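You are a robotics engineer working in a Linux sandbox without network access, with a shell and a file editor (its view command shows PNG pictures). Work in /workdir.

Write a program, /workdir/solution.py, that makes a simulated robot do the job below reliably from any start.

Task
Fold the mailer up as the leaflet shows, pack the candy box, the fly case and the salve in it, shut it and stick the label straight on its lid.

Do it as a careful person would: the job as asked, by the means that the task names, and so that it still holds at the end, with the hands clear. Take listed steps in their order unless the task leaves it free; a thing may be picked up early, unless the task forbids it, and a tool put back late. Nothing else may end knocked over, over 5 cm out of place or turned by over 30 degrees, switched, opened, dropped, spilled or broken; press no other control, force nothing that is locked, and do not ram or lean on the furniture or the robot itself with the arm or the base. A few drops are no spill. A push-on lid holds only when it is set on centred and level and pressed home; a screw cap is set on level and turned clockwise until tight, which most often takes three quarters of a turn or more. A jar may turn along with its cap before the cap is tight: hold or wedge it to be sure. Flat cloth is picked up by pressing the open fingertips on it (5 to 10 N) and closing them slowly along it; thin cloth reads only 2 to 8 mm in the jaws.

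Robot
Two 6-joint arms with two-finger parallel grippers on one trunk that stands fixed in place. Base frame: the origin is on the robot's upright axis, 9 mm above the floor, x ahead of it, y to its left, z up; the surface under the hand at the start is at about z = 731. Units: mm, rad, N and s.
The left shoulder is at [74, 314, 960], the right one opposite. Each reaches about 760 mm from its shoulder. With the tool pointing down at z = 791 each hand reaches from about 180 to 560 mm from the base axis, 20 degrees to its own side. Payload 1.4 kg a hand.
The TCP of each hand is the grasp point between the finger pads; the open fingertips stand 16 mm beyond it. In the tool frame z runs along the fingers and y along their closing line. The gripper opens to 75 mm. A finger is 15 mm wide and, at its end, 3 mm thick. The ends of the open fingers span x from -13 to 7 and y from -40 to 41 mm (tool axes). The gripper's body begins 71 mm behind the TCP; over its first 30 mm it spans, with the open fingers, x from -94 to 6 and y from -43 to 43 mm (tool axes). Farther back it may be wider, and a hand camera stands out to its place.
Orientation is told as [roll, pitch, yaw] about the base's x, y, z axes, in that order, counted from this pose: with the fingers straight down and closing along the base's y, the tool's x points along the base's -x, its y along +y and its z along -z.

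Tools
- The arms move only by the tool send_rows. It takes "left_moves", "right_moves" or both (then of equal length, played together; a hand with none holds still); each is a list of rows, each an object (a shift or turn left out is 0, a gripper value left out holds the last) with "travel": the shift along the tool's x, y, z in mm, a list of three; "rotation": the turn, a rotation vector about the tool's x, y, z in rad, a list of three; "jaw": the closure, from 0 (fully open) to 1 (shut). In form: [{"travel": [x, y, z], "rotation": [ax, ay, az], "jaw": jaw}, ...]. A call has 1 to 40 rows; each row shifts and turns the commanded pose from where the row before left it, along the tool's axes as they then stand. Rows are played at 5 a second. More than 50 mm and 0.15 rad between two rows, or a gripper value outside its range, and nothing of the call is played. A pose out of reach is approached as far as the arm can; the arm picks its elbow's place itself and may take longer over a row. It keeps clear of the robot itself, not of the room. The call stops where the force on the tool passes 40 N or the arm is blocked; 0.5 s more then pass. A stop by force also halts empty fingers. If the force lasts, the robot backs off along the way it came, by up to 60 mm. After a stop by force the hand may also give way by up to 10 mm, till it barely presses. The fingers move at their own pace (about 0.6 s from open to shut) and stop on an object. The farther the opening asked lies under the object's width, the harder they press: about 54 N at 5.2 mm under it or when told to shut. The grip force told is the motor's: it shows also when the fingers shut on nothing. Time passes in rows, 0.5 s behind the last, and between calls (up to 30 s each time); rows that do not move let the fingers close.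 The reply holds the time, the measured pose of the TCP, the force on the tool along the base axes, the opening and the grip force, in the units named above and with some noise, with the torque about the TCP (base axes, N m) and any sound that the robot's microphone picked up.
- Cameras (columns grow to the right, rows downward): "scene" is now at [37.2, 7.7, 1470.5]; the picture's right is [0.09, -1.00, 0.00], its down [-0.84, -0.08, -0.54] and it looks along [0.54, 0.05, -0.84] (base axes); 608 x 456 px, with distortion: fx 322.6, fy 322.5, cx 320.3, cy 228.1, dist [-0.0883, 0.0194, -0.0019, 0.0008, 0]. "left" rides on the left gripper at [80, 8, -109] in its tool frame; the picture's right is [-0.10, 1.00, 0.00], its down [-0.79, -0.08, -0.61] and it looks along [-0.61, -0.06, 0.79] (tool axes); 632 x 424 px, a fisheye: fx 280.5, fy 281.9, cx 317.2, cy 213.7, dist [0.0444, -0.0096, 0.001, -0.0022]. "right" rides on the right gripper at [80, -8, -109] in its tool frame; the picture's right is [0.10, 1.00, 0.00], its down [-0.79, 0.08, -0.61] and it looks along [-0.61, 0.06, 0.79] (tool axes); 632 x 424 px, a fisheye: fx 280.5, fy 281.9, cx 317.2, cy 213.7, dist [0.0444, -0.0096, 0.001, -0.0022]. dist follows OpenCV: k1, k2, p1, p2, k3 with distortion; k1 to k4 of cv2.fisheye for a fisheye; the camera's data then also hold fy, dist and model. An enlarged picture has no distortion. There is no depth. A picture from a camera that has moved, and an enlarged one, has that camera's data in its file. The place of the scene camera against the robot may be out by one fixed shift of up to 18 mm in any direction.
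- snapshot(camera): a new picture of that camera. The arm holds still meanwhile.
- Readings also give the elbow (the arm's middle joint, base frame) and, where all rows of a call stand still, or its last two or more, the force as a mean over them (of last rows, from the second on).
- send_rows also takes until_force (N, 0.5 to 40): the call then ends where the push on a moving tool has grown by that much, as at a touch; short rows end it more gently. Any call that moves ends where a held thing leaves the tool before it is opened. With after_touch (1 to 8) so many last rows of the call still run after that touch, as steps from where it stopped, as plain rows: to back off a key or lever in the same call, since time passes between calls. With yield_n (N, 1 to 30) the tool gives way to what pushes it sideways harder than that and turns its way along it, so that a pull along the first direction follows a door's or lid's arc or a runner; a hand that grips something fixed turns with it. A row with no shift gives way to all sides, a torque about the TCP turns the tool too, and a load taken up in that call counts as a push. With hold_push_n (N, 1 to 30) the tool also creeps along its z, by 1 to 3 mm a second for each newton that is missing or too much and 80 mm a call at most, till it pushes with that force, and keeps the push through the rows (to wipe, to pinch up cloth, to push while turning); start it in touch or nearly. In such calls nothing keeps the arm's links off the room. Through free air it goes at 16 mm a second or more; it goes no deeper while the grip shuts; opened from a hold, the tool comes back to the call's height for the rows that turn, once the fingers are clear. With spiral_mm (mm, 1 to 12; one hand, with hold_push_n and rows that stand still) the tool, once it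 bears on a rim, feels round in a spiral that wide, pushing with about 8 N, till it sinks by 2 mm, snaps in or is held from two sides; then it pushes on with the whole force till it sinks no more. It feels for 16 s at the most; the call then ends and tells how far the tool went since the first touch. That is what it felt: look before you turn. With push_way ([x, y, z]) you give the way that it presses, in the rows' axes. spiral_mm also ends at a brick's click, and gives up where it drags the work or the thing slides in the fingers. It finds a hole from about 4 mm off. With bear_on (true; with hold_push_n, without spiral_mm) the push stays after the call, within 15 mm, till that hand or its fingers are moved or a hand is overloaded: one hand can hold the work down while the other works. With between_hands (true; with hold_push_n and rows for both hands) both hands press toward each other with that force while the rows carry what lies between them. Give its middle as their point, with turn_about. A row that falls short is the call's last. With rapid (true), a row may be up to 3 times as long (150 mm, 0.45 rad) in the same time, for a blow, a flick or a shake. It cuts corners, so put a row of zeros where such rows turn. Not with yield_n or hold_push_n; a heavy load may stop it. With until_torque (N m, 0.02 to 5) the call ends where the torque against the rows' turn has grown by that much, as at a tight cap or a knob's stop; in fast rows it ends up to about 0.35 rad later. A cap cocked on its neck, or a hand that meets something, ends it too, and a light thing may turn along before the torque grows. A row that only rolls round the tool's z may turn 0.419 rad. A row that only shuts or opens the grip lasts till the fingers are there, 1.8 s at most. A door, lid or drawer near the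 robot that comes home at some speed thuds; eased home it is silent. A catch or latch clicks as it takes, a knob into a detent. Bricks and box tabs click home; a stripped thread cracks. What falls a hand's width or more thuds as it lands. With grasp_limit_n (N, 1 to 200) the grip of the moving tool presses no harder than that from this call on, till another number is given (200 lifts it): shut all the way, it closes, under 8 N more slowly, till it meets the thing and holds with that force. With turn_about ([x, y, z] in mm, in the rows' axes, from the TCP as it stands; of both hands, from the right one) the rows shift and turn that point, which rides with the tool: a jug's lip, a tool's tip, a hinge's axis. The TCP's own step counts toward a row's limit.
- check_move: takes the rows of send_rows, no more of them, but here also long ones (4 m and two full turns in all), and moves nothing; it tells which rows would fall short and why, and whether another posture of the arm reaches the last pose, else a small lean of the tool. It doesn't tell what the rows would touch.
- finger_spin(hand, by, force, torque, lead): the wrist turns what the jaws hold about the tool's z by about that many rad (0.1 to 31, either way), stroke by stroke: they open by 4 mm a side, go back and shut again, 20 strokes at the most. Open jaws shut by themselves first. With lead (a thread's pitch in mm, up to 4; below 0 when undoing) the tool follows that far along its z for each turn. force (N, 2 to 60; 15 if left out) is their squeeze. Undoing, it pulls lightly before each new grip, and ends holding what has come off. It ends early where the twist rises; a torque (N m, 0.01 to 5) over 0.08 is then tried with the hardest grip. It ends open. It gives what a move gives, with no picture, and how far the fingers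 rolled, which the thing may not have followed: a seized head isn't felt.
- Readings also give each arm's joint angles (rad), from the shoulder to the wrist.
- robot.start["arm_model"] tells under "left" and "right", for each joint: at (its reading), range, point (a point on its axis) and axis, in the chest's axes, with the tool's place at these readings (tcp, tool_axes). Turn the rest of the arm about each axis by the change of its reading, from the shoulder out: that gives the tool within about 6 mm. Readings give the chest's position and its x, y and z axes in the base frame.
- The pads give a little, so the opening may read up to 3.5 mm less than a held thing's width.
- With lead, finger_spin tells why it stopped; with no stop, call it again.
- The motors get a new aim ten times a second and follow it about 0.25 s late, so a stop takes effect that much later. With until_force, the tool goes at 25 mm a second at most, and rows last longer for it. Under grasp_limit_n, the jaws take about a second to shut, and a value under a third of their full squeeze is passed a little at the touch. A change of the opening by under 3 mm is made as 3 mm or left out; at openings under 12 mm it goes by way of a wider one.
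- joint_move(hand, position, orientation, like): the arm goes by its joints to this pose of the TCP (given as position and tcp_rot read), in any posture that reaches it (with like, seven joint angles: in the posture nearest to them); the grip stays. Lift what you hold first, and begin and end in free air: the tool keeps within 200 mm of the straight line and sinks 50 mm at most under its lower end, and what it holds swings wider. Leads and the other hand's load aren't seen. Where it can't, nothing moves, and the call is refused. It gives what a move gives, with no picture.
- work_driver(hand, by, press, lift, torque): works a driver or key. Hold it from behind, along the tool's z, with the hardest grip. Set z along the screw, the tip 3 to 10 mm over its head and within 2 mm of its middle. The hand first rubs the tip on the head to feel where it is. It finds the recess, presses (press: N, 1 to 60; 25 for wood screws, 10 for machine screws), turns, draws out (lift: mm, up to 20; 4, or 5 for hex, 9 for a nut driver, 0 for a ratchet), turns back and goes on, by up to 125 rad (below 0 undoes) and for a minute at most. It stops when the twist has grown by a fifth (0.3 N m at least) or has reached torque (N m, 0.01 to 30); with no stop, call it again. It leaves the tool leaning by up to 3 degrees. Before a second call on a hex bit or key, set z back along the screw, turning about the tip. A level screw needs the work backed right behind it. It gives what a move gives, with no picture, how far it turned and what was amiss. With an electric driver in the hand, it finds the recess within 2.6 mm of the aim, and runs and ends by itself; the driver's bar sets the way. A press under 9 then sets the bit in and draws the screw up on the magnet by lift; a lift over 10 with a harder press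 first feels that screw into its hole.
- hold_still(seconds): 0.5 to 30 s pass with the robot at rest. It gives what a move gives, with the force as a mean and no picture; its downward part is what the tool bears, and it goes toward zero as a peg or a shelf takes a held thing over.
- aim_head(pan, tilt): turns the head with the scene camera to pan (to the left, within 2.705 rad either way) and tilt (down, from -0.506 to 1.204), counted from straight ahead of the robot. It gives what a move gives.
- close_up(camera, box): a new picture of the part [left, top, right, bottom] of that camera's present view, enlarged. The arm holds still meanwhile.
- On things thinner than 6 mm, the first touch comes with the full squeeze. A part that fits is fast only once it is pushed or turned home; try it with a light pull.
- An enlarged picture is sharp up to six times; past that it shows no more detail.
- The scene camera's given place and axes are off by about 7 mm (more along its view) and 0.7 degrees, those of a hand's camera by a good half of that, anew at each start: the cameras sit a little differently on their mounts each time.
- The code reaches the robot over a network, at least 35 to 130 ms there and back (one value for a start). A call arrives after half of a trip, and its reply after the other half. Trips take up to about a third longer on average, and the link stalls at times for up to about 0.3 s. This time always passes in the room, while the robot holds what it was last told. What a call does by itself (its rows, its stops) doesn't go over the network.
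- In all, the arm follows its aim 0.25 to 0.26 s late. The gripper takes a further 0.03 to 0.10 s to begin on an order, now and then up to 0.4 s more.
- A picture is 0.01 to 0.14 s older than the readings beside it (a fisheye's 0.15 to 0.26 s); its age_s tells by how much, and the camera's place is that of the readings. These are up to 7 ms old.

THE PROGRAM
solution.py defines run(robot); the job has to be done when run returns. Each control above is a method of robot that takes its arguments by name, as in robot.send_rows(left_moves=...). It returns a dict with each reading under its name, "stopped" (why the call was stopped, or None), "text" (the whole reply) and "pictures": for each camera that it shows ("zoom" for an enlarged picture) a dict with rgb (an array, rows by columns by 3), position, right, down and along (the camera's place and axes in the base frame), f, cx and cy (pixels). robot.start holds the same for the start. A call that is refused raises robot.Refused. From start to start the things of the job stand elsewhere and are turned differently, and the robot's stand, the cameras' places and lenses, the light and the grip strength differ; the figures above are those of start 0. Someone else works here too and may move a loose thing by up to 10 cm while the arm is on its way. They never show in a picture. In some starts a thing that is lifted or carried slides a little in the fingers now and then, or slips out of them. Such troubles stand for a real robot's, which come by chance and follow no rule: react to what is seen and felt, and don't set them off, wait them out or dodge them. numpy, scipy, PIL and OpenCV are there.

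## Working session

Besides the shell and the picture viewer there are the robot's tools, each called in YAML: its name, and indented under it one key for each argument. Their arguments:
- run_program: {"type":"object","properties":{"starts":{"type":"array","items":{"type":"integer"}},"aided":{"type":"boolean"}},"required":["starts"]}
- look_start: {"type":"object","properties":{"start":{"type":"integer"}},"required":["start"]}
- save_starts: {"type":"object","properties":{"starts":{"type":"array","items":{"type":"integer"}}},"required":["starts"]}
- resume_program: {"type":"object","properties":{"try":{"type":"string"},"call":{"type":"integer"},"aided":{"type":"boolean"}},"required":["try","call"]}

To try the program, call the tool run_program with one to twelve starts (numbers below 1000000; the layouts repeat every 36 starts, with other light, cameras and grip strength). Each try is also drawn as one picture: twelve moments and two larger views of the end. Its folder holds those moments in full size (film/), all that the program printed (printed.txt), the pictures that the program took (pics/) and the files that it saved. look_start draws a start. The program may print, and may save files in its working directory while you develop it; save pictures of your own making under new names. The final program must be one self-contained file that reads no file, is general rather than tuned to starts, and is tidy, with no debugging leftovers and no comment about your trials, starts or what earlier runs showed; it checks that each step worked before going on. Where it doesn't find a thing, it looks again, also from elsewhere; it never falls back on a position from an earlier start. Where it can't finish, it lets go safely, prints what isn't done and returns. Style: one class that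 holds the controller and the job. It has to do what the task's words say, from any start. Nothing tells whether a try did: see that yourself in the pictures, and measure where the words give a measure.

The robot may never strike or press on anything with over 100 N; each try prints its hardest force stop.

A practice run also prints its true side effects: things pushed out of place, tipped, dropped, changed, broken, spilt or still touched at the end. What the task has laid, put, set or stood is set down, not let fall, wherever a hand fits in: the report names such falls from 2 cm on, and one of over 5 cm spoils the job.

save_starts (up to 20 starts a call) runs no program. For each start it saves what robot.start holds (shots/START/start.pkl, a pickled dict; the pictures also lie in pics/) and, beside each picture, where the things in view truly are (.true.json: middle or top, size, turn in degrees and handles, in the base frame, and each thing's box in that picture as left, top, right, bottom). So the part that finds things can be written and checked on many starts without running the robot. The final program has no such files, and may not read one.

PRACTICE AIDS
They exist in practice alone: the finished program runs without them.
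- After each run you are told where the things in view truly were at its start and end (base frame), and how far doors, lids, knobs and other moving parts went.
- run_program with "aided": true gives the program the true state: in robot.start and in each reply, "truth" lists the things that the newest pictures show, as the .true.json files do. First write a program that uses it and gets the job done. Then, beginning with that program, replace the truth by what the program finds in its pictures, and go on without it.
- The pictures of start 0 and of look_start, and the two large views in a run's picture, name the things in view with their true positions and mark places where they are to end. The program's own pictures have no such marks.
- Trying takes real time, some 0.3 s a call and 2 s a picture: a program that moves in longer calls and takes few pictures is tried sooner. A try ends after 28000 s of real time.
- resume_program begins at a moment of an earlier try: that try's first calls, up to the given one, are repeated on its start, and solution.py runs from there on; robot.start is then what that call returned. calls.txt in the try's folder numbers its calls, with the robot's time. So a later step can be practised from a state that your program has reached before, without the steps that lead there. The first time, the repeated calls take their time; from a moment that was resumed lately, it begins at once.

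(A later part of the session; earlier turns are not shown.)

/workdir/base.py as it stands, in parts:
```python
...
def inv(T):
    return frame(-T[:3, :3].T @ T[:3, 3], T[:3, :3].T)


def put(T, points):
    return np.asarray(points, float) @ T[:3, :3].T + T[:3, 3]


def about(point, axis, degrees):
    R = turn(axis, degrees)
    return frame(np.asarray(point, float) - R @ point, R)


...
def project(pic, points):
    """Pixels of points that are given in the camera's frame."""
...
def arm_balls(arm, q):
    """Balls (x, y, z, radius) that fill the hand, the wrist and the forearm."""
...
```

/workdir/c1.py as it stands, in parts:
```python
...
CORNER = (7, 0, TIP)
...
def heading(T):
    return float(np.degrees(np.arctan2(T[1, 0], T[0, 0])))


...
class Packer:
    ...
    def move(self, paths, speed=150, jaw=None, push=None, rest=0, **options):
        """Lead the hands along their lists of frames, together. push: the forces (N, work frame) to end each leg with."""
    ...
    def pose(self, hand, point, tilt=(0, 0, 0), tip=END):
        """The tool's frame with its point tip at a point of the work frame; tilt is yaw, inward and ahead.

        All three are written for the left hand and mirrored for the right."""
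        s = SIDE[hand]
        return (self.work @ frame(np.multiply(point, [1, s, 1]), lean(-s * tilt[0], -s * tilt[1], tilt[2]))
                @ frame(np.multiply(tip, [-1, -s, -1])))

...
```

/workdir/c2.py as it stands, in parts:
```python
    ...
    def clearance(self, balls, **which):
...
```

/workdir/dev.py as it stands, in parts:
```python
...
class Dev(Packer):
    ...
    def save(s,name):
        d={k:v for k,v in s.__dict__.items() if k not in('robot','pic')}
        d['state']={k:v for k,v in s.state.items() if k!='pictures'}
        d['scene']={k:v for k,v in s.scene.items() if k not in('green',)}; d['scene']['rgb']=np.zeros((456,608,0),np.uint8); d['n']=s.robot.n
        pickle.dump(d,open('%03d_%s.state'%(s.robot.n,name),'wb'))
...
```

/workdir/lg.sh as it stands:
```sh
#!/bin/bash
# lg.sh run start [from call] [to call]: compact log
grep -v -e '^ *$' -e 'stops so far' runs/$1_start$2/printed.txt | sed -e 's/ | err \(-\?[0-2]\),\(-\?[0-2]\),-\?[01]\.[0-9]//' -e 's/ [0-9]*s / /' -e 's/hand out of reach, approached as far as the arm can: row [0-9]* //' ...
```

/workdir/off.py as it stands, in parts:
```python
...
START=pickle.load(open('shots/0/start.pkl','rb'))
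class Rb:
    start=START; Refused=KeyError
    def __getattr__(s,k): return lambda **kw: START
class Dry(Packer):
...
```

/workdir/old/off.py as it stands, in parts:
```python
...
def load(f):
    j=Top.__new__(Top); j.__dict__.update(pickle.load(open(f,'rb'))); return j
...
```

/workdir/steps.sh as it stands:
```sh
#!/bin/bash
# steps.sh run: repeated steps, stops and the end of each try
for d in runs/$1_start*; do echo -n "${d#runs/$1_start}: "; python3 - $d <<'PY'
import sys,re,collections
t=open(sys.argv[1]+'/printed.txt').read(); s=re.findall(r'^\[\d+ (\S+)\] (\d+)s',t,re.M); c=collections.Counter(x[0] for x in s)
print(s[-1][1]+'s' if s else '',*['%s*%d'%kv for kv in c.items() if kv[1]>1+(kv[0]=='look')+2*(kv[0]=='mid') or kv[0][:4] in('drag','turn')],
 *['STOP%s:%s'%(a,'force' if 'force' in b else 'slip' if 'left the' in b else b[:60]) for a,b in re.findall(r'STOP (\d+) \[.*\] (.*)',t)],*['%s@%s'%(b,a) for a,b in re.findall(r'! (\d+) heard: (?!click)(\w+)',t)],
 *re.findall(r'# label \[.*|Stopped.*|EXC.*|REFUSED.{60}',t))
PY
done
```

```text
truly, at the start (base frame, mm): mailer middle [372.0, 61.0, 735.0], turned -98.0 degrees; candy box middle [373.0, 482.0, 742.0], turned 21.0 degrees; mailer inside top [376.0, 61.0, 736.0], turned -98.0 degrees; fly case middle [251.0, 395.0, 742.0], turned -74.0 degrees; salve middle [270.0, 281.0, 742.0], turned -98.0 degrees; label middle [517.0, -245.0, 809.0], turned -83.0 degrees; mailer front wall middle [293.0, 72.0, 735.0], turned to 0.0 degrees (shut 90.0, open 0.0); mailer right front ear middle [278.0, -39.0, 735.0], turned to -0.0 degrees (shut 90.0, open 0.0); mailer right outer wall middle [355.0, -60.0, 735.0], turned to -0.0 degrees (shut 90.0, open 0.0); mailer left front ear middle [309.0, 184.0,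 735.0], turned to -0.0 degrees (shut 90.0, open 0.0); mailer right wall top middle [350.0, -92.0, 735.0], turned to -0.0 degrees (shut 90.0, open 0.0); mailer left inner wall middle [398.0, 246.0, 735.0], turned to -0.0 degrees (shut 90.0, open 0.0); mailer left wall top middle [394.0, 215.0, 735.0], turned to -0.0 degrees (shut 90.0, open 0.0); mailer left outer wall middle [389.0, 182.0, 735.0], turned to -0.0 degrees (shut 90.0, open 0.0); mailer right inner wall middle [346.0, -123.0, 735.0], turned to -0.0 degrees (shut 90.0, open 0.0); mailer back wall middle [452.0, 50.0, 735.0], turned to -0.0 degrees (shut 90.0, open 0.0)
truly, at the end (base frame, mm): mailer middle [438.0, 48.0, 735.0], turned -88.0 degrees; fly case middle [444.0, 52.0, 762.0], turned -87.0 degrees; label middle [445.0, 28.0, 793.0], turned -88.0 degrees; mailer leaflet middle [554.0, 493.0, 866.0], turned -82.0 degrees; mailer left wall top middle [434.0, 139.0, 793.0], turned to 85.2 degrees (shut 90.0, open 0.0); mailer left front ear middle [405.0, 137.0, 763.0], turned to 89.4 degrees (shut 90.0, open 0.0); mailer left outer wall middle [434.0, 142.0, 764.0], turned to 89.5 degrees (shut 90.0, open 0.0); mailer left inner wall middle [434.0, 135.0, 765.0], turned to 94.1 degrees (shut 90.0, open 0.0); mailer left lid wing middle [436.0, 128.0, 770.0], turned to 96.8 degrees (shut 90.0, open 0.0); label feeder middle [563.0, -239.0, 771.0], turned -83.0 degrees
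truly, parts that move: mailer front wall turns from 90 (shut) to 0 (open) degrees: 0 at the start, 0 to 148.3 on the way, 89.3 at the end; mailer right front ear turns from 90 (shut) to 0 (open) degrees: -0 at the start, -33.5 to 159.8 on the way, 89.4 at the end; mailer right outer wall turns from 90 (shut) to 0 (open) degrees: -0 at the start, -0 to 90.5 on the way, 89.5 at the end; mailer left front ear turns from 90 (shut) to 0 (open) degrees: -0 at the start, -33.5 to 155 on the way, 89.4 at the end; mailer right wall top turns from 90 (shut) to 0 (open) degrees: -0 at the start, -0 to 94.6 on the way, 87.9 at the end; mailer left inner wall turns from 90 (shut) to 0 (open) degrees: -0 at the start, -5.7 to 131.1 on the way, 94.1 at the end; mailer left wall top turns from 90 (shut) to 0 (open) degrees: -0 at the start, -0 to 94.7 on the way, 85.2 at the end; mailer left outer wall turns from 90 (shut) to 0 (open) degrees: -0 at the start, -0 to 90.5 on the way, 89.5 at the end

start 41: the program ran to its end; ended at 1373 s after 854 calls; force stops 0; side effects: none; picture: runs/093_start41/film.png
truly, at the start (base frame, mm): mailer middle [421.0, 7.0, 742.0], turned 82.0 degrees; candy box middle [473.0, 353.0, 749.0], turned 178.0 degrees; mailer inside top [417.0, 8.0, 744.0], turned 82.0 degrees; fly case middle [376.0, 476.0, 749.0], turned 159.0 degrees; salve middle [400.0, 273.0, 749.0], turned -21.0 degrees; label middle [475.0, -306.0, 816.0], turned -59.0 degrees; label feeder middle [514.0, -282.0, 778.0], turned -59.0 degrees; mailer left inner wall middle [395.0, -177.0, 742.0], turned to -0.0 degrees (shut 90.0, open 0.0); mailer left wall top middle [400.0, -146.0, 742.0], turned to -0.0 degrees (shut 90.0, open 0.0); mailer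 left outer wall middle [404.0, -114.0, 742.0], turned to -0.0 degrees (shut 90.0, open 0.0); mailer left back ear middle [327.0, -93.0, 742.0], turned to 0.0 degrees (shut 90.0, open 0.0); mailer left lid wing middle [248.0, -73.0, 742.0], turned to 0.0 degrees (shut 90.0, open 0.0); mailer left front ear middle [484.0, -115.0, 742.0], turned to -0.0 degrees (shut 90.0, open 0.0); pegged disc middle [483.0, -751.0, 756.0], turned -97.0 degrees
truly, at the end (base frame, mm): mailer middle [445.0, 44.0, 742.0], turned -89.0 degrees; candy box middle [458.0, 12.0, 752.0], turned 91.0 degrees; fly case middle [449.0, 44.0, 769.0], turned 91.0 degrees; label middle [454.0, 25.0, 800.0], turned -89.0 degrees; label feeder middle [514.0, -282.0, 778.0], turned -59.0 degrees; mailer left wall top middle [444.0, 135.0, 801.0], turned to 84.1 degrees (shut 90.0, open 0.0); mailer left front ear middle [415.0, 134.0, 770.0], turned to 89.4 degrees (shut 90.0, open 0.0); mailer left outer wall middle [444.0, 138.0, 772.0], turned to 89.5 degrees (shut 90.0, open 0.0); mailer left inner wall middle [444.0, 131.0, 773.0], turned to 95.2 degrees (shut 90.0, open 0.0); mailer left lid wing middle [445.0, 124.0, 777.0], turned to 97.7 degrees (shut 90.0, open 0.0)
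truly, parts that move: mailer left inner wall turns from 90 (shut) to 0 (open) degrees: -0 at the start, -5.9 to 128.2 on the way, 95.2 at the end; mailer left wall top turns from 90 (shut) to 0 (open) degrees: -0 at the start, -0 to 94.1 on the way, 84.1 at the end; mailer left outer wall turns from 90 (shut) to 0 (open) degrees: -0 at the start, -0 to 90.5 on the way, 89.5 at the end; mailer left back ear turns from 90 (shut) to 0 (open) degrees: 0 at the start, -16.8 to 154.8 on the way, 89.5 at the end; mailer left lid wing turns from 90 (shut) to 0 (open) degrees: 0 at the start, -1.3 to 166.4 on the way, 97.7 at the end; mailer left front ear turns from 90 (shut) to 0 (open) degrees: -0 at the start, -43.2 to 155.1 on the way, 89.4 at the end; mailer right lid wing turns from 90 (shut) to 0 (open) degrees: 0 at the start, -14.2 to 167.3 on the way, 98.2 at the end; mailer right inner wall turns from 90 (shut) to 0 (open) degrees: -0 at the start, -0 to 122.6 on the way, 90.3 at the end

start 43: the program ran to its end; ended at 1321 s after 786 calls; force stops 0; side effects: none; picture: runs/093_start43/film.png
truly, at the start (base frame, mm): mailer middle [339.0, 132.0, 750.0], turned -94.0 degrees; candy box middle [433.0, 466.0, 757.0], turned -62.0 degrees; mailer inside top [343.0, 132.0, 751.0], turned -94.0 degrees; fly case middle [376.0, 590.0, 757.0], turned -144.0 degrees; salve middle [272.0, 436.0, 757.0], turned 0.0 degrees; label middle [607.0, -137.0, 823.0], turned -65.0 degrees; mailer right front ear middle [253.0, 25.0, 750.0], turned to -0.0 degrees (shut 90.0, open 0.0); mailer right outer wall middle [331.0, 10.0, 750.0], turned to -0.0 degrees (shut 90.0, open 0.0); mailer right wall top middle [329.0, -22.0, 750.0], turned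 to -0.0 degrees (shut 90.0, open 0.0); mailer front wall middle [259.0, 137.0, 750.0], turned to 0.0 degrees (shut 90.0, open 0.0); mailer right inner wall middle [327.0, -54.0, 750.0], turned to 0.0 degrees (shut 90.0, open 0.0); mailer right back ear middle [411.0, 15.0, 750.0], turned to 0.0 degrees (shut 90.0, open 0.0); mailer left inner wall middle [351.0, 318.0, 750.0], turned to -0.0 degrees (shut 90.0, open 0.0); mailer back wall middle [419.0, 127.0, 750.0], turned to -0.0 degrees (shut 90.0, open 0.0); mailer left wall top middle [349.0, 287.0, 750.0], turned to -0.0 degrees (shut 90.0, open 0.0); mailer left front ear middle [267.0, 249.0, 750.0], turned to -0.0 degrees (shut 90.0, open 0.0)
truly, at the end (base frame, mm): mailer middle [414.0, 48.0, 750.0], turned -86.0 degrees; fly case middle [418.0, 46.0, 777.0], turned 95.0 degrees; label middle [423.0, 26.0, 807.0], turned -86.0 degrees; mailer left wall top middle [407.0, 138.0, 808.0], turned to 84.1 degrees (shut 90.0, open 0.0); mailer left front ear middle [378.0, 136.0, 778.0], turned to 89.4 degrees (shut 90.0, open 0.0); mailer left outer wall middle [407.0, 141.0, 779.0], turned to 89.5 degrees (shut 90.0, open 0.0); mailer left inner wall middle [408.0, 134.0, 780.0], turned to 95.2 degrees (shut 90.0, open 0.0); mailer left lid wing middle [409.0, 127.0, 784.0], turned to 96.9 degrees (shut 90.0, open 0.0); mailer leaflet middle [576.0, 588.0, 881.0], turned -76.0 degrees; mailer front wall middle [362.0, 44.0, 778.0], turned to 89.3 degrees (shut 90.0, open 0.0); mailer tuck flap middle [365.0, 45.0, 778.0], turned to 88.0 degrees (shut 90.0, open 0.0); mailer lid middle [414.0, 48.0, 805.0], turned to 91.5 degrees (shut 90.0, open 0.0); mailer right wall top middle [420.0, -42.0, 808.0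], turned to 88.4 degrees (shut 90.0, open 0.0); mailer right front ear middle [391.0, -44.0, 778.0], turned to 89.4 degrees (shut 90.0, open 0.0)
truly, parts that move: mailer right front ear turns from 90 (shut) to 0 (open) degrees: -0 at the start, -27.9 to 161 on the way, 89.4 at the end; mailer right outer wall turns from 90 (shut) to 0 (open) degrees: -0 at the start, -0 to 90.5 on the way, 89.5 at the end; mailer right wall top turns from 90 (shut) to 0 (open) degrees: -0 at the start, -0 to 94.6 on the way, 88.4 at the end; mailer front wall turns from 90 (shut) to 0 (open) degrees: 0 at the start, 0 to 146.9 on the way, 89.3 at the end; mailer right inner wall turns from 90 (shut) to 0 (open) degrees: 0 at the start, 0 to 128.4 on the way, 90.9 at the end; mailer right back ear turns from 90 (shut) to 0 (open) degrees: 0 at the start, -33.1 to 158.8 on the way, 89.5 at the end; mailer left inner wall turns from 90 (shut) to 0 (open) degrees: -0 at the start, -5.4 to 132.2 on the way, 95.2 at the end; mailer back wall turns from 90 (shut) to 0 (open) degrees: -0 at the start, -0.1 to 149.6 on the way, 91.2 at the end

start 44: the program ran to its end; ended at 1307 s after 791 calls; force stops 0; side effects: none; picture: runs/093_start44/film.png
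truly, at the start (base frame, mm): mailer middle [342.0, 111.0, 745.0], turned -113.0 degrees; candy box middle [226.0, 449.0, 752.0], turned -177.0 degrees; mailer inside top [346.0, 109.0, 746.0], turned -113.0 degrees; fly case middle [357.0, 449.0, 752.0], turned 23.0 degrees; salve middle [232.0, 308.0, 752.0], turned -109.0 degrees; label middle [431.0, -226.0, 818.0], turned -121.0 degrees; mailer right outer wall middle [294.0, -1.0, 745.0], turned to -0.0 degrees (shut 90.0, open 0.0); mailer right wall top middle [281.0, -31.0, 745.0], turned to -0.0 degrees (shut 90.0, open 0.0); mailer right front ear middle [225.0, 39.0, 745.0], turned to -0.0 degrees (shut 90.0, open 0.0); mailer right inner wall middle [268.0, -60.0, 745.0], turned to -0.0 degrees (shut 90.0, open 0.0); mailer right back ear middle [370.0, -24.0, 745.0], turned to 0.0 degrees (shut 90.0, open 0.0); mailer front wall middle [269.0, 143.0, 745.0], turned to 0.0 degrees (shut 90.0, open 0.0); mailer back wall middle [416.0, 79.0, 745.0], turned to -0.0 degrees (shut 90.0, open 0.0); mailer right lid wing middle [448.0, -47.0, 745.0], turned to 0.0 degrees (shut 90.0, open 0.0); mailer left front ear middle [315.0, 246.0, 745.0], turned to -0.0 degrees (shut 90.0, open 0.0); mailer left inner wall middle [417.0, 282.0, 745.0], turned to -0.0 degrees (shut 90.0, open 0.0)
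truly, at the end (base frame, mm): mailer middle [437.0, 62.0, 745.0], turned -89.0 degrees; candy box middle [448.0, 38.0, 755.0], turned 92.0 degrees; fly case middle [437.0, 67.0, 772.0], turned -87.0 degrees; label middle [445.0, 41.0, 802.0], turned -89.0 degrees; label feeder middle [470.0, -250.0, 781.0], turned -121.0 degrees; mailer left wall top middle [436.0, 152.0, 803.0], turned to 82.0 degrees (shut 90.0, open 0.0); mailer leaflet middle [564.0, 507.0, 876.0], turned -82.0 degrees; mailer left front ear middle [407.0, 152.0, 773.0], turned to 89.4 degrees (shut 90.0, open 0.0); mailer left outer wall middle [436.0, 155.0, 774.0], turned to 89.6 degrees (shut 90.0, open 0.0); mailer left inner wall middle [436.0, 148.0, 775.0], turned to 97.2 degrees (shut 90.0, open 0.0); mailer left lid wing middle [437.0, 142.0, 779.0], turned to 95.6 degrees (shut 90.0, open 0.0); mailer front wall middle [385.0, 61.0, 773.0], turned to 89.3 degrees (shut 90.0, open 0.0); mailer tuck flap middle [388.0, 61.0, 773.0], turned to 88.1 degrees (shut 90.0, open 0.0); mailer lid middle [438.0, 62.0, 800.0], turned to 91.5 degrees (shut 90.0, open 0.0)
truly, parts that move: mailer right outer wall turns from 90 (shut) to 0 (open) degrees: -0 at the start, -0 to 90.5 on the way, 89.5 at the end; mailer right wall top turns from 90 (shut) to 0 (open) degrees: -0 at the start, -0 to 113.5 on the way, 89.9 at the end; mailer right front ear turns from 90 (shut) to 0 (open) degrees: -0 at the start, -29.3 to 164.7 on the way, 89.4 at the end; mailer right inner wall turns from 90 (shut) to 0 (open) degrees: -0 at the start, -4 to 109.7 on the way, 89.4 at the end; mailer right back ear turns from 90 (shut) to 0 (open) degrees: 0 at the start, -31.2 to 161.4 on the way, 89.5 at the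 end; mailer front wall turns from 90 (shut) to 0 (open) degrees: 0 at the start, 0 to 147.3 on the way, 89.3 at the end; mailer back wall turns from 90 (shut) to 0 (open) degrees: -0 at the start, -0.1 to 149.1 on the way, 91.2 at the end; mailer right lid wing turns from 90 (shut) to 0 (open) degrees: 0 at the start, -14.1 to 160.2 on the way, 94.2 at the end

start 54: the program ran to its end; ended at 1408 s after 836 calls; force stops 0; side effects: none; picture: runs/093_start54/film.png
truly, at the start (base frame, mm): mailer middle [539.0, -32.0, 735.0], turned 137.0 degrees; candy box middle [462.0, 242.0, 742.0], turned 107.0 degrees; mailer inside top [536.0, -35.0, 736.0], turned 137.0 degrees; fly case middle [342.0, 308.0, 742.0], turned 84.0 degrees; salve middle [438.0, 392.0, 742.0], turned -99.0 degrees; label middle [260.0, -344.0, 808.0], turned -90.0 degrees; label feeder middle [305.0, -344.0, 771.0], turned -90.0 degrees; mailer right inner wall middle [403.0, 95.0, 735.0], turned to -0.0 degrees (shut 90.0, open 0.0); mailer right wall top middle [426.0, 74.0, 735.0], turned to -0.0 degrees (shut 90.0, open 0.0); mailer right outer wall middle [450.0, 52.0, 735.0], turned to -0.0 degrees (shut 90.0, open 0.0); mailer right front ear middle [512.0, 102.0, 735.0], turned to -0.0 degrees (shut 90.0, open 0.0); mailer right back ear middle [403.0, -13.0, 735.0], turned to 0.0 degrees (shut 90.0, open 0.0); mailer right lid wing middle [355.0, -78.0, 735.0], turned to 0.0 degrees (shut 90.0, open 0.0); mailer tuck flap middle [378.0, -203.0, 735.0], turned to -0.0 degrees (shut 90.0, open 0.0); mailer front wall middle [594.0, 26.0, 735.0], turned to 0.0 degrees (shut 90.0, open 0.0); mailer left lid wing middle [505.0, -219.0, 735.0], turned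 to 0.0 degrees (shut 90.0, open 0.0)
truly, at the end (base frame, mm): mailer middle [444.0, 48.0, 735.0], turned -90.0 degrees; fly case middle [448.0, 50.0, 762.0], turned 91.0 degrees; label middle [447.0, 30.0, 792.0], turned -87.0 degrees; label feeder middle [305.0, -344.0, 771.0], turned -90.0 degrees; mailer left wall top middle [443.0, 138.0, 793.0], turned to 84.2 degrees (shut 90.0, open 0.0); mailer left front ear middle [414.0, 137.0, 763.0], turned to 89.4 degrees (shut 90.0, open 0.0); mailer left outer wall middle [443.0, 141.0, 764.0], turned to 89.5 degrees (shut 90.0, open 0.0); mailer left inner wall middle [443.0, 134.0, 765.0], turned to 95.1 degrees (shut 90.0, open 0.0); mailer left lid wing middle [445.0, 127.0, 769.0], turned to 95.7 degrees (shut 90.0, open 0.0); mailer front wall middle [392.0, 47.0, 763.0], turned to 89.3 degrees (shut 90.0, open 0.0); mailer tuck flap middle [395.0, 47.0, 763.0], turned to 88.0 degrees (shut 90.0, open 0.0); mailer lid middle [444.0, 48.0, 790.0], turned to 91.5 degrees (shut 90.0, open 0.0)
truly, parts that move: mailer right inner wall turns from 90 (shut) to 0 (open) degrees: -0 at the start, -0 to 130 on the way, 91.2 at the end; mailer right wall top turns from 90 (shut) to 0 (open) degrees: -0 at the start, -0 to 94.7 on the way, 88 at the end; mailer right outer wall turns from 90 (shut) to 0 (open) degrees: -0 at the start, -0 to 90.5 on the way, 89.5 at the end; mailer right front ear turns from 90 (shut) to 0 (open) degrees: -0 at the start, -44.3 to 160.6 on the way, 89.4 at the end; mailer right back ear turns from 90 (shut) to 0 (open) degrees: 0 at the start, -37.5 to 161.7 on the way, 89.5 at the end; mailer right lid wing turns from 90 (shut) to 0 (open) degrees: 0 at the start, -12.7 to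 168.1 on the way, 99 at the end; mailer tuck flap turns from 90 (shut) to 0 (open) degrees: -0 at the start, -0.2 to 109.5 on the way, 88 at the end; mailer front wall turns from 90 (shut) to 0 (open) degrees: 0 at the start, -0.1 to 151 on the way, 89.3 at the end

start 56: the program ran to its end; ended at 1549 s after 915 calls; force stops 0; side effects: none; picture: runs/093_start56/film.png
truly, at the start (base frame, mm): mailer middle [445.0, 122.0, 738.0], turned 171.0 degrees; candy box middle [382.0, 320.0, 745.0], turned 157.0 degrees; mailer inside top [444.0, 118.0, 740.0], turned 171.0 degrees; fly case middle [289.0, 389.0, 745.0], turned -84.0 degrees; salve middle [212.0, 439.0, 745.0], turned -88.0 degrees; label middle [371.0, -239.0, 812.0], turned -77.0 degrees; mailer right lid wing middle [319.0, -20.0, 738.0], turned to 0.0 degrees (shut 90.0, open 0.0); mailer right back ear middle [322.0, 61.0, 738.0], turned to 0.0 degrees (shut 90.0, open 0.0); mailer right wall top middle [291.0, 146.0, 738.0], turned to -0.0 degrees (shut 90.0, open 0.0); mailer right inner wall middle [260.0, 150.0, 738.0], turned to -0.0 degrees (shut 90.0, open 0.0); mailer right outer wall middle [323.0, 141.0, 738.0], turned to -0.0 degrees (shut 90.0, open 0.0); mailer lid middle [421.0, -35.0, 738.0], turned to -0.0 degrees (shut 90.0, open 0.0); mailer back wall middle [432.0, 42.0, 738.0], turned to -0.0 degrees (shut 90.0, open 0.0); mailer right front ear middle [345.0, 217.0, 738.0], turned to -0.0 degrees (shut 90.0, open 0.0); mailer tuck flap middle [409.0, -110.0, 738.0], turned to -0.0 degrees (shut 90.0, open 0.0); mailer front wall middle [457.0, 202.0, 738.0], turned to 0.0 degrees (shut 90.0, open 0.0)
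truly, at the end (base frame, mm): mailer middle [424.0, 62.0, 738.0], turned -90.0 degrees; fly case middle [434.0, 68.0, 765.0], turned -85.0 degrees; label middle [430.0, 41.0, 796.0], turned -90.0 degrees; label feeder middle [416.0, -229.0, 774.0], turned -77.0 degrees; mailer leaflet middle [543.0, 515.0, 869.0], turned -83.0 degrees; mailer left wall top middle [423.0, 152.0, 797.0], turned to 82.5 degrees (shut 90.0, open 0.0); mailer left front ear middle [394.0, 152.0, 766.0], turned to 89.4 degrees (shut 90.0, open 0.0); mailer left outer wall middle [423.0, 156.0, 767.0], turned to 89.6 degrees (shut 90.0, open 0.0); mailer left inner wall middle [423.0, 149.0, 769.0], turned to 96.7 degrees (shut 90.0, open 0.0); mailer left lid wing middle [425.0, 142.0, 773.0], turned to 96.3 degrees (shut 90.0, open 0.0); mailer front wall middle [372.0, 62.0, 767.0], turned to 89.3 degrees (shut 90.0, open 0.0); mailer tuck flap middle [375.0, 62.0, 766.0], turned to 88.1 degrees (shut 90.0, open 0.0); mailer lid middle [424.0, 62.0, 794.0], turned to 91.5 degrees (shut 90.0, open 0.0)
truly, parts that move: mailer right lid wing turns from 90 (shut) to 0 (open) degrees: 0 at the start, -14.2 to 161.6 on the way, 95.2 at the end; mailer right back ear turns from 90 (shut) to 0 (open) degrees: 0 at the start, -36.1 to 155.6 on the way, 89.5 at the end; mailer right wall top turns from 90 (shut) to 0 (open) degrees: -0 at the start, -0 to 94.8 on the way, 87.9 at the end; mailer right inner wall turns from 90 (shut) to 0 (open) degrees: -0 at the start, -0 to 127.2 on the way, 91.4 at the end; mailer right outer wall turns from 90 (shut) to 0 (open) degrees: -0 at the start, -0 to 90.5 on the way, 89.5 at the end; mailer lid turns from 90 (shut) to 0 (open) degrees: -0 at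 the start, -4.2 to 91.5 on the way, 91.5 at the end; mailer back wall turns from 90 (shut) to 0 (open) degrees: -0 at the start, -0.1 to 150.3 on the way, 91.2 at the end; mailer right front ear turns from 90 (shut) to 0 (open) degrees: -0 at the start, -34.9 to 164.1 on the way, 89.4 at the end
```

```bash
cd /workdir; ./steps.sh 093; for s in 29 23 35 40 48 39 41 43 44 54 56; do echo "$s $(grep -h 'label by\|# held\|hand sees label' runs/093_start$s/printed.txt | tr '\n' ' ' | sed 's/array//g')"; done; ./lg.sh 093 38 560; ./lg.sh 093 48 740
```

```text
23: 1344s drag_c*1 slide*2 fold_ear_l_-*2 pack_c*2 drag_s*1 turn_box_2*1 turn_box_1*2 STOP511:slip STOP558:slip # label [ -4.5 -20.2  60. ] -0.2
29: 1230s slide*2 drag_f*1 STOP477:slip # label [  6.6 -21.9  60. ] 0.8
35: 1296s slide*3 shift*2 # label [  5.6 -20.7  60. ] -0.1
38: 1151s drag_f*1 slide*2 shift*2 raise_inner_r*2 drag_c*1 STOP337:slip STOP696:stopped in row 21 (right hand): the arm was blocked (forearm STOP716:force STOP778:force Stopped, as a move was cut short: stopped in row 4 (right hand): the force on the tool passed its limit at 51 N (the readings are from after the stop); the commanded pose is now the measured one. Not done: shutting the lid, sticking the label on.
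39: 1258s slide*2 shift*2 drag_c*1 # label [  3.8 -21.2  60. ] -0.1
40: 1296s shift*2 drag_c*1 STOP493:slip # label [  6.9 -23.2  60. ] 0.8
41: 1373s drag_s*1 slide*9 shift*2 STOP412:slip # label [  6.  -19.9  60. ] 0.3
43: 1321s slide*2 fold_ear_l_1*2 shift*2 drag_c*1 pack_s*2 STOP343:slip # label [  5.3 -22.8  60. ] -0.7
44: 1307s slide*2 fold_ear_l_-*2 shift*4 drag_c*1 drag_s*1 STOP492:slip STOP512:slip # label [  6.1 -21.5  60. ] 0.5
48: 1366s slide*8 shift*2 drag_c*1 STOP407:slip # label [  0.7 -13.5  60. ] 2.7
54: 1408s slide*10 shift*2 drag_c*1 # label [  0.9 -17.6  60. ] 2.9
56: 1548s drag_c*1 slide*14 shift*4 drag_s*1 STOP466:slip STOP467:slip STOP622:slip # label [  4.6 -21.6  60. ] -1.0
29   # label by 1 0 0   # hand sees label (([-0.3, -1.3,  3.4]), 0.9)   # held (([-6.5, -2.9]), -1.5) 
23   # label by -1 0 20   # label by -1 0 10   # label by -1 0 10   # label by -1 0 0   # hand sees label (([-0.5,  0.9,  2.6]), 0.6)   # held (([ -4.5, -14.5]), 0.0) 
35   # label by 1 0 0   # hand sees label (([-1.5, -0.4,  1.9]), -0.2)   # held (([-8.2, -0.8]), 0.0) 
40   # label by 1 0 0   # hand sees label (([-0.2, -1.8,  2.7]), 0.5)   # held (([-6.8, -3.2]), -1.4) 
48   # label by -1 75 0   # hand sees label (([ 1.8,  1.3, -4.4]), 0.0)   # held (([ 8.3, -8. ]), -17.5) 
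39   # label by 1 0 0   # hand sees label (([-1.4, -3.1,  3.1]), 0.1)   # held (([-6.2,  0.2]), 0.0) 
41   # label by 1 0 0   # hand sees label (([-2.2, -1.3,  0.7]), 0.0)   # held (([-2.5,  1.2]), 0.0) 
43   # label by 1 0 0   # hand sees label (([-1.3, -3.1,  2.4]), 0.1)   # held (([-8. ,  1.5]), 0.0) 
44   # label by 1 0 0   # hand sees label (([-1. , -1.6,  4. ]), 0.3)   # held (([-3.5, -2.3]), -1.1) 
54   # label by -1 60 0   # hand sees label (([-0. ,  2.3, -1.1]), 0.0)   # held (([-4.9, -4.1]), 5.0) 
56   # label by -1 30 0   # hand sees label (([-4.5,  3.9,  1.6]), 0.1)   # held (([-4.9, -1.2]), 2.8) 
[566 drag_c] Rfe~90 Ri~90 at 418,91,6
  # hand sees candy box True [2.2 1.4] -1
[579 mid] B=89~89 at 418,91,6
[588 pack_c] at 416,90,6
  # hand sees salve True [2.1 3.9] 0
[604 mid] at 416,90,6
[610 pack_s] at 412,90,7
[618 shift] Lt=84~90 Li=95~90 at 436,47,8
  # hand sees fly case True [3.9 2. ] 0
[633 mid] at 436,47,8
[640 pack_f] at 436,47,8
[665 fold_wing_l] Lw=93~94 at 437,47,8
[689 fold_wing_r] Rw~96 at 437,45,8
  STOP 696 ['attempt:1082', 'fold_tuck:1566', 'move:734', 'play:1840'] stopped in row 21 (right hand): the arm was blocked (forearm on something outside); the commanded p
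  ! 696 the right forearm leant on something, up to 29 N
  ! 699 right (row 11: the arm would meet the robot's body; short by 9.0 mm and 0.035 rad)
  ! 699 the right wrist leant on something, up to 9 N
  ! 700 right (row 1: the arm would meet the robot's body; short by 26.0 mm and 0.122 rad)
  ! 701 right (row 1: the arm would meet the robot's body; short by 26.0 mm and 0.14 rad)
  ! 702 right (row 1: the arm would meet the robot's body; short by 25.0 mm and 0.14 rad)
  ! 703 right (row 1: the arm would meet the robot's body; short by 16.0 mm and 0.052 rad)
  ! 704 right (row 1: the arm would meet the robot's body; short by 8.0 mm and 0.052 rad)
  ! 705 right (row 1: the arm would meet the robot's body; short by 21.0 mm and 0.122 rad)
  ! 706 right (row 1: joint 4, 5, 6 at its end (1 is at the shoulder); short by 11.0 mm and 0.14 rad)
  ! 707 right (row 1: joint 4, 5, 6 at its end (1 is at the shoulder); short by 12.0 mm and 0.14 rad)
  ! 708 right (row 1: joint 4, 5, 6 at its end (1 is at the shoulder); short by 13.0 mm and 0.14 rad)
  ! 709 right (row 1: joint 4, 5, 6 at its end (1 is at the shoulder); short by 14.0 mm and 0.14 rad)
  ! 710 right (row 1: joint 4, 5, 6 at its end (1 is at the shoulder); short by 16.0 mm and 0.14 rad)
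  ! 711 right (row 1: joint 4, 5, 6 at its end (1 is at the shoulder); short by 17.0 mm and 0.14 rad)
  ! 712 right (row 1: joint 4, 5, 6 at its end (1 is at the shoulder); short by 17.0 mm and 0.14 rad)
  ! 713 right (row 1: the arm would meet the robot's body; short by 21.0 mm and 0.14 rad)
  ! 714 right (row 1: the arm would meet the robot's body; short by 23.0 mm and 0.14 rad)
  STOP 716 ['shut:1621', 'achieve:1076', 'attempt:1829', 'attempt:1086'] stopped (right hand): the force on the tool passed its limit at 67 N (the readings are from after
[717 fold_tuck] lid=5~10 tuck=54~51 Lfe~90 Rfe=89~90 Rbe=90~90 Ro=90~90 Rt=88~90 Ri=91~90 Rw=95~96 at 465,50,19
  ! 718 right (row 1: joint 6 at its end (1 is at the shoulder); short by 10.0 mm and 0.052 rad)
  ! 719 right (row 1: joint 6 at its end (1 is at the shoulder); short by 26.0 mm and 0.122 rad)
  ! 720 right (row 1: joint 6 at its end (1 is at the shoulder); short by 22.0 mm and 0.105 rad)
  ! 721 right (row 1: joint 6 at its end (1 is at the shoulder); short by 17.0 mm and 0.087 rad)
  ! 722 right (row 1: joint 6 at its end (1 is at the shoulder); short by 18.0 mm and 0.087 rad)
  ! 723 right (row 1: joint 6 at its end (1 is at the shoulder); short by 17.0 mm and 0.087 rad)
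  ! 724 right (row 1: joint 6 at its end (1 is at the shoulder); short by 17.0 mm and 0.087 rad)
  ! 725 right (row 1: joint 4, 6 at its end (1 is at the shoulder); short by 17.0 mm and 0.087 rad)
  ! 726 right (row 1: joint 4, 6 at its end (1 is at the shoulder); short by 24.0 mm and 0.122 rad)
  ! 727 right (row 1: joint 4, 6 at its end (1 is at the shoulder); short by 24.0 mm and 0.122 rad)
  ! 728 right (row 1: joint 4, 6 at its end (1 is at the shoulder); short by 25.0 mm and 0.122 rad)
  ! 729 right (row 1: joint 4, 6 at its end (1 is at the shoulder); short by 25.0 mm and 0.122 rad)
  ! 730 right (row 1: joint 4, 6 at its end (1 is at the shoulder); short by 25.0 mm and 0.122 rad)
  ! 731 right (row 1: joint 4, 6 at its end (1 is at the shoulder); short by 25.0 mm and 0.122 rad)
  ! 732 right (row 1: joint 4, 6 at its end (1 is at the shoulder); short by 16.0 mm and 0.087 rad)
  ! 733 right (row 1: joint 4, 6 at its end (1 is at the shoulder); short by 12.0 mm and 0.087 rad)
  ! 734 right (row 1: joint 4, 6 at its end (1 is at the shoulder); short by 14.0 mm and 0.14 rad)
  ! 735 right (row 1: joint 4, 6 at its end (1 is at the shoulder); short by 3.0 mm and 0.052 rad)
  ! 736 right (row 1: joint 4, 6 at its end (1 is at the shoulder); short by 25.0 mm and 0.105 rad)
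  ! 737 right (row 1: joint 4 at its end (1 is at the shoulder); short by 19.0 mm and 0.052 rad)
  ! 738 right (row 1: joint 4 at its end (1 is at the shoulder); short by 22.0 mm and 0.035 rad)
  ! 748 right (row 2: joint 4 at its end (1 is at the shoulder); short by 24.0 mm and 0.0 rad)
  ! 750 right (row 1: the arm would meet the robot's body; short by 4.0 mm and 0.017 rad)
  ! 751 right (row 1: the arm would meet the robot's body; short by 8.0 mm and 0.017 rad)
  ! 757 right (row 7: joint 4 at its end (1 is at the shoulder); short by 6.0 mm and 0.017 rad)
  ! 758 right (row 3: joint 4 at its end (1 is at the shoulder); short by 10.0 mm and 0.017 rad)
  ! 759 right (row 2: joint 6 at its end (1 is at the shoulder); short by 6.0 mm and 0.0 rad)
  ! 760 right (row 1: joint 6 at its end (1 is at the shoulder); short by 19.0 mm and 0.0 rad)
  ! 761 right (row 1: joint 6 at its end (1 is at the shoulder); short by 16.0 mm and 0.0 rad)
  ! 762 right (row 1: joint 6 at its end (1 is at the shoulder); short by 17.0 mm and 0.0 rad)
  ! 763 right (row 1: joint 6 at its end (1 is at the shoulder); short by 14.0 mm and 0.017 rad)
  ! 764 right (row 1: joint 6 at its end (1 is at the shoulder); short by 12.0 mm and 0.0 rad)
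  ! 768 right (row 5: joint 6 at its end (1 is at the shoulder); short by 9.0 mm and 0.017 rad)
  ! 769 right (row 2: the arm would meet the robot's body; short by 6.0 mm and 0.035 rad)
  ! 770 right (row 1: the arm would meet the robot's body; short by 28.0 mm and 0.122 rad)
  ! 771 right (row 1: the arm would meet the robot's body; short by 28.0 mm and 0.122 rad)
  ! 772 right (row 1: the arm would meet the robot's body; short by 26.0 mm and 0.122 rad)
  ! 773 right (row 1: the arm would meet the robot's body; short by 27.0 mm and 0.122 rad)
  ! 774 right (row 1: the arm would meet the robot's body; short by 29.0 mm and 0.122 rad)
  ! 775 right (row 1: the arm would meet the robot's body; short by 29.0 mm and 0.14 rad)
  ! 776 right (row 1: the arm would meet the robot's body; short by 27.0 mm and 0.122 rad)
  ! 777 right (row 1: the arm would meet the robot's body; short by 26.0 mm and 0.122 rad)
  STOP 778 ['attempt:1085', 'withdraw:819', 'move:734', 'play:1840'] stopped in row 4 (right hand): the force on the tool passed its limit at 51 N (the readings are from 
Stopped, as a move was cut short: stopped in row 4 (right hand): the force on the tool passed its limit at 51 N (the readings are from after the stop); the commanded pose
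[753 fold_wing_r] Lt=84~89 Li=95~89 Rfe=89~89 Rt=89~90 Rw~100 at 430,35,5
[767 fold_tuck] lid~20 tuck=59~55 Rw=97~99 at 427,35,6
[790 shut_lid] lid~94 tuck~82 at 421,39,-1
  # label by -1 75 0
  # hand sees label (array([ 1.8,  1.3, -4.4]), 0.0)
  # held (array([ 8.3, -8. ]), -17.5)
[821 stick_label_-_7] tuck=88~82 at 421,38,-1
  # label [  0.7 -13.5  60. ] 2.7
[849 smooth_label] at 420,38,-2
The mailer is folded, packed, shut and labelled.
```

```bash
cd /workdir && cat > /tmp/h.py <<'EOF'
import os; os.chdir('/workdir')
exec(open('off.py').read().split('class Rb')[0])
from PIL import Image
ims=[]
for s in (35,23,48,54,56,41):
    f=glob.glob(f'runs/093_start{s}/v_*_held.png')[0]; d=pickle.load(open(f[:-3]+'pkl','rb')); pic=d['pic']; pic['rgb']=np.array(Image.open(f))
    im=pic['rgb'].copy(); c=np.array([(37.5,30,0),(37.5,-30,0),(-37.5,-30,0),(-37.5,30,0)])
    cv2.polylines(im,[project(pic,put(pic['T']@d['held'],c)).astype(np.int32)],True,(255,0,0),1)
    t=d['truth'].get('label'); print(s,t and {k:t[k] for k in t if k not in('box',)}, d['held'][:3,3], round(heading(d['held']),1), round(np.degrees(np.arccos(d['held'][2,2])),1))
    ims.append(cv2.resize(im,(420,315)))
Image.fromarray(np.vstack([np.hstack(ims[:3]),np.hstack(ims[3:])])).save('a.png')
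EOF
rm -f a.png; python3 /tmp/h.py; awk '$1>=690 && $1<=717' runs/093_start38/trace.txt | cut -c1-160;  awk '$1>=791 && $1<=808' runs/093_start48/trace.txt | cut -c1-160
```

```text
35 {'name': 'label', 'centre': [455.0, 41.0, 878.0], 'size': [60.0, 75.0, 0.0], 'yaw': -91.0, 'tilt': 25, 'foot_top_z': [862.0, 894.0]} [445.7  38.7 876.9] -1.4 20.4
23 {'name': 'label', 'centre': [445.0, 3.0, 881.0], 'size': [60.0, 75.0, 0.0], 'yaw': -78.0, 'tilt': 26, 'foot_top_z': [865.0, 897.0]} [427.4  15.  886. ] 13.0 20.8
48 {'name': 'label', 'centre': [458.0, 19.0, 867.0], 'size': [60.0, 75.0, 0.0], 'yaw': -106.0, 'tilt': 26, 'foot_top_z': [852.0, 882.0]} [423.8  22.9 869. ] -2.4 19.7
54 {'name': 'label', 'centre': [447.0, 26.0, 860.0], 'size': [60.0, 75.0, 0.0], 'yaw': -82.0, 'tilt': 24, 'foot_top_z': [842.0, 879.0]} [434.1  29.3 862. ] -1.7 20.2
56 {'name': 'label', 'centre': [427.0, 42.0, 867.0], 'size': [60.0, 75.0, 0.0], 'yaw': -84.0, 'tilt': 24, 'foot_top_z': [848.0, 886.0]} [428.7  45.2 862.6] -0.6 20.3
41 {'name': 'label', 'centre': [454.0, 28.0, 871.0], 'size': [60.0, 75.0, 0.0], 'yaw': -89.0, 'tilt': 25, 'foot_top_z': [855.0, 886.0]} [445.5  25.7 868. ] 0.5 20.3
690 fold_tuck:6 R 56,124,210 e -0,2,2 F -8,-1,-1 w43.6 | lid=-1
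691 fold_tuck:7 R 56,55,205 e 1,2,-4 F 4,1,0 w43.6 | 
692 settle:9 R 57,54,211 e 1,-0,2 F -1,0,-0 w43.6 | 
693 settle:9 R 55,54,208 e -1,0,-1 F 3,-0,-2 w43.6 | 
694 settle:9 R 56,54,209 e 0,0,0 F 3,-2,-1 w43.6 | 
695 fold_tuck:9 R 56,54,209 e 0,0,-0 F 3,-1,0 w2.0 | 
697 let_go:2 L -146,378,245 e -0,0,0 F 0,-0,1 w55.0  R -1,55,140 e -1,-0,0 F -1,2,3 w26.7 | B=90 lid=15 tuck=80 x=453 y=45 yaw=13
698 let_go:3 L -147,377,260 e -1,-0,-0 F -1,-1,-3 w75.0  R -1,55,151 e -1,-0,-4 F 2,-1,-2 w75.0 | lid=5 tuck=54 x=466 y=48 yaw=20
714 withdraw:5 L -148,378,256 e 0,0,11 F 2,0,2 w75.0  R -152,152,81 e 103,-263,-164 F 2,-2,0 w75.0 | 
793 stick_label:3 R -231,467,144 e 0,-1,1 F 0,-3,-0 w29.9 | 
795 stick_label:9 R -231,466,70 e -1,-4,-2 F -0,-2,2 w29.9 | 
796 settle:9 R -231,466,71 e -1,-3,-1 F -1,-2,0 w29.9 | 
797 settle:9 R -229,470,72 e 1,0,-0 F 0,-2,1 w29.9 | 
798 stick_label:11 R -227,443,69 e -4,5,-2 F -3,6,2 w30.2 | 
799 settle:9 R -227,442,69 e -5,5,-2 F -8,1,3 w30.2 | 
800 settle:9 R -227,442,69 e -5,4,-2 F -6,6,4 w30.2 | 
801 settle:9 R -226,441,68 e -4,3,-3 F -6,6,3 w30.2 | 
802 settle:9 R -226,440,68 e -4,3,-3 F -10,10,5 w30.4 | 
803 stick_label:13 R -226,440,69 e -3,3,-5 F -8,10,-3 w30.4 | 
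804 stick_label:15 R -211,420,88 e 11,-17,14 F 0,1,-0 w0.0 | 
805 stick_label:16 R -208,412,156 e 9,-4,2 F -0,0,-1 w0.0 | 
806 lay_label:7 R -26,10,85 e 2,-2,-0 F -3,1,1 w0.0 | 
808 lay_label:15 R -33,7,79 e 1,-0,-1 F -5,1,1 w0.0 | 
```

View /workdir/a.png

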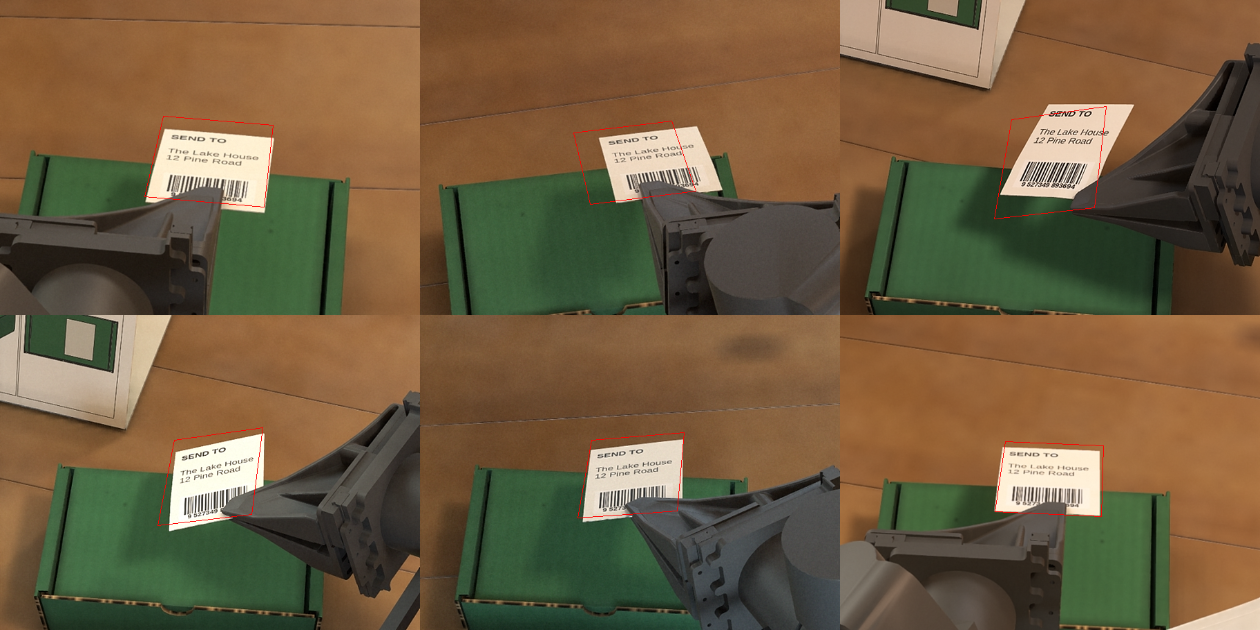

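```bash
cd /workdir && cat > /tmp/h.py <<'EOF'
import os; os.chdir('/workdir')
exec(open('off.py').read())
j=Dry(437,45,8,2); j.folds.update(back=90,lid=-1,tuck=0)
print('feeder',put(inv(j.box),put(j.feeder,(45,0,0))),heading(inv(j.box)@j.feeder))
def grip(lid, tuck, out=0.0,inw=87):
    folded = about([53, 0, 58], [0, -1, 0], lid) @ about([53, 0, 158], [0, -1, 0], tuck)
    return j.box @ folded @ inv(j.box) @ j.pose("right", (53, 54 + out, 202), (90, inw - 0.2 * out, 0), CORNER)
for a in [(0,0,70),(0,0),(0,40),(0,80),(0,100),(0,114),(10,92),(22,80),(34,68),(18,62),(18,60,70)]:
    j.move({'right':grip(*a)}); q=j.q['right']; b=arm_balls(j.arm['right'],q); P=np.c_[put(inv(j.box),b[:,:3]),b[:,3]]
    c=j.clearance(b[:,None]); k=c.argmin()
    print(a,q.round(2).tolist(),'%.0f'%c[k],k,len(b),P[k].round(),'low',P[(P[:,2]-P[:,3]).argmin()].round(), 'wrist',P[-5:,:3].round().tolist())
print(j.arm['right']['range'].round(2).tolist())
EOF
python3 /tmp/h.py; cat all.py; sed -n 694,718p runs/093_start38/calls.txt | tr '\n' ';'; ls runs/093_start38/film
```

```text
feeder [-100.8 -301.6   74. ] 16.000000000000004
(0, 0, 70) [0.15, 0.86, 0.97, 1.28, 0.3, -1.53] 109 10 53 [  53. -275.  166.   20.] low [  53. -275.  166.   20.] wrist [[93.0, -283.0, 306.0], [125.0, -283.0, 307.0], [50.0, -283.0, 378.0], [71.0, -283.0, 342.0], [93.0, -283.0, 306.0]]
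(0, 0) [0.26, 0.69, 1.61, -0.31, 0.13, -0.42] 109 10 53 [  53. -192.  130.   20.] low [  53. -192.  130.   20.] wrist [[69.0, -231.0, 299.0], [82.0, -230.0, 328.0], [-14.0, -241.0, 293.0], [28.0, -236.0, 296.0], [69.0, -231.0, 299.0]]
(0, 40) [0.28, 0.56, 2.03, -0.79, 0.17, -0.93] 116 41 53 [-263. -267.  433.   45.] low [  71. -192.  137.   20.] wrist [[-5.0, -232.0, 277.0], [2.0, -231.0, 308.0], [-86.0, -243.0, 255.0], [-45.0, -238.0, 266.0], [-5.0, -232.0, 277.0]]
(0, 80) [0.29, 0.72, 2.22, -1.32, 0.2, -1.44] 57 47 53 [-123. -244.  179.   45.] low [ -12. -147.  136.   13.] wrist [[-48.0, -233.0, 216.0], [-47.0, -233.0, 248.0], [-123.0, -244.0, 179.0], [-86.0, -239.0, 198.0], [-48.0, -233.0, 216.0]]
(0, 100) [0.29, 0.88, 2.19, -1.54, 0.2, -1.71] 15 47 53 [-123. -244.  137.   45.] low [ -79. -143.  101.   13.] wrist [[-52.0, -234.0, 180.0], [-53.0, -234.0, 212.0], [-123.0, -244.0, 137.0], [-87.0, -239.0, 159.0], [-52.0, -234.0, 180.0]]
(0, 114) [0.28, 0.96, 2.13, -1.54, 0.19, -1.97] -5 47 53 [-116. -244.  117.   45.] low [ -61. -144.   72.   13.] wrist [[-43.0, -234.0, 159.0], [-43.0, -234.0, 191.0], [-116.0, -244.0, 117.0], [-79.0, -239.0, 138.0], [-43.0, -234.0, 159.0]]
(10, 92) [0.29, 0.86, 2.26, -1.54, 0.21, -1.79] 16 47 53 [-140. -245.  138.   45.] low [ -94. -144.   96.   13.] wrist [[-66.0, -233.0, 177.0], [-66.0, -234.0, 209.0], [-140.0, -245.0, 138.0], [-103.0, -239.0, 157.0], [-66.0, -233.0, 177.0]]
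(22, 80) [0.3, 0.84, 2.35, -1.54, 0.21, -1.85] 18 47 53 [-159. -246.  139.   45.] low [-114. -145.   91.   13.] wrist [[-83.0, -233.0, 173.0], [-81.0, -233.0, 205.0], [-159.0, -246.0, 139.0], [-121.0, -240.0, 156.0], [-83.0, -233.0, 173.0]]
(34, 68) [0.31, 0.83, 2.41, -1.54, 0.21, -1.92] 16 47 53 [-176. -247.  136.   45.] low [-132. -146.   83.   13.] wrist [[-98.0, -233.0, 166.0], [-94.0, -233.0, 197.0], [-176.0, -247.0, 136.0], [-137.0, -240.0, 151.0], [-98.0, -233.0, 166.0]]
(18, 62) [0.3, 0.69, 2.36, -1.43, 0.21, -1.44] 53 47 53 [-154. -245.  174.   45.] low [ -43. -147.  131.   13.] wrist [[-79.0, -233.0, 211.0], [-78.0, -233.0, 243.0], [-154.0, -245.0, 174.0], [-117.0, -239.0, 193.0], [-79.0, -233.0, 211.0]]
(18, 60, 70) [0.16, 0.52, 2.55, -1.3, 0.32, -1.56] 50 28 53 [ -65. -211.  138.   13.] low [ -65. -211.  138.   13.] wrist [[-113.0, -283.0, 223.0], [-107.0, -283.0, 254.0], [-193.0, -285.0, 198.0], [-153.0, -284.0, 210.0], [-113.0, -283.0, 223.0]]
[[-2.58, 3.02], [-1.54, 2.06], [0.5, 3.05], [-1.54, 1.54], [0.03, 3.11], [-2.06, 2.06]]
exec(open('off.py').read())
for s in map(int,sys.argv[1:]):
    j=Dry(lay=s); j.box=LAY[s]['box']; print(s,end=' ')
    try:
        j.place_blank(); j.where(FOR_BLANK); j.fold_up(); j.pack_all(); j.shut()
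    except RuntimeError as e: print(e,end=' ')
    print('',*[n for n in j.log if 'drag' in n],j.__dict__.get('lab'),j.report(5,5,5),'%.0fs'%sum(c['rows']/5 for c in j.log.values()))
694 1125.0 s send_rows;695 1126.3 s send_rows;696 1131.0 s send_rows;697 1132.0 s send_rows;698 1134.0 s send_rows;699 1137.0 s send_rows;700 1137.8 s send_rows;701 1138.6 s send_rows;702 1139.3 s send_rows;703 1140.1 s send_rows;704 1140.9 s send_rows;705 1141.7 s send_rows;706 1142.4 s send_rows;707 1143.2 s send_rows;708 1144.0 s send_rows;709 1144.7 s send_rows;710 1145.5 s send_rows;711 1146.2 s send_rows;712 1147.0 s send_rows;713 1147.8 s send_rows;714 1148.5 s send_rows;715 1149.3 s joint_move;716 1150.6 s joint_move;717 1150.6 s close_up;718 1153.3 s send_rows;00_0s.png
01_36s.png
02_69s.png
03_116s.png
04_188s.png
05_315s.png
06_495s.png
07_618s.png
08_767s.png
09_931s.png
10_1065s.png
11_1230s.png
```

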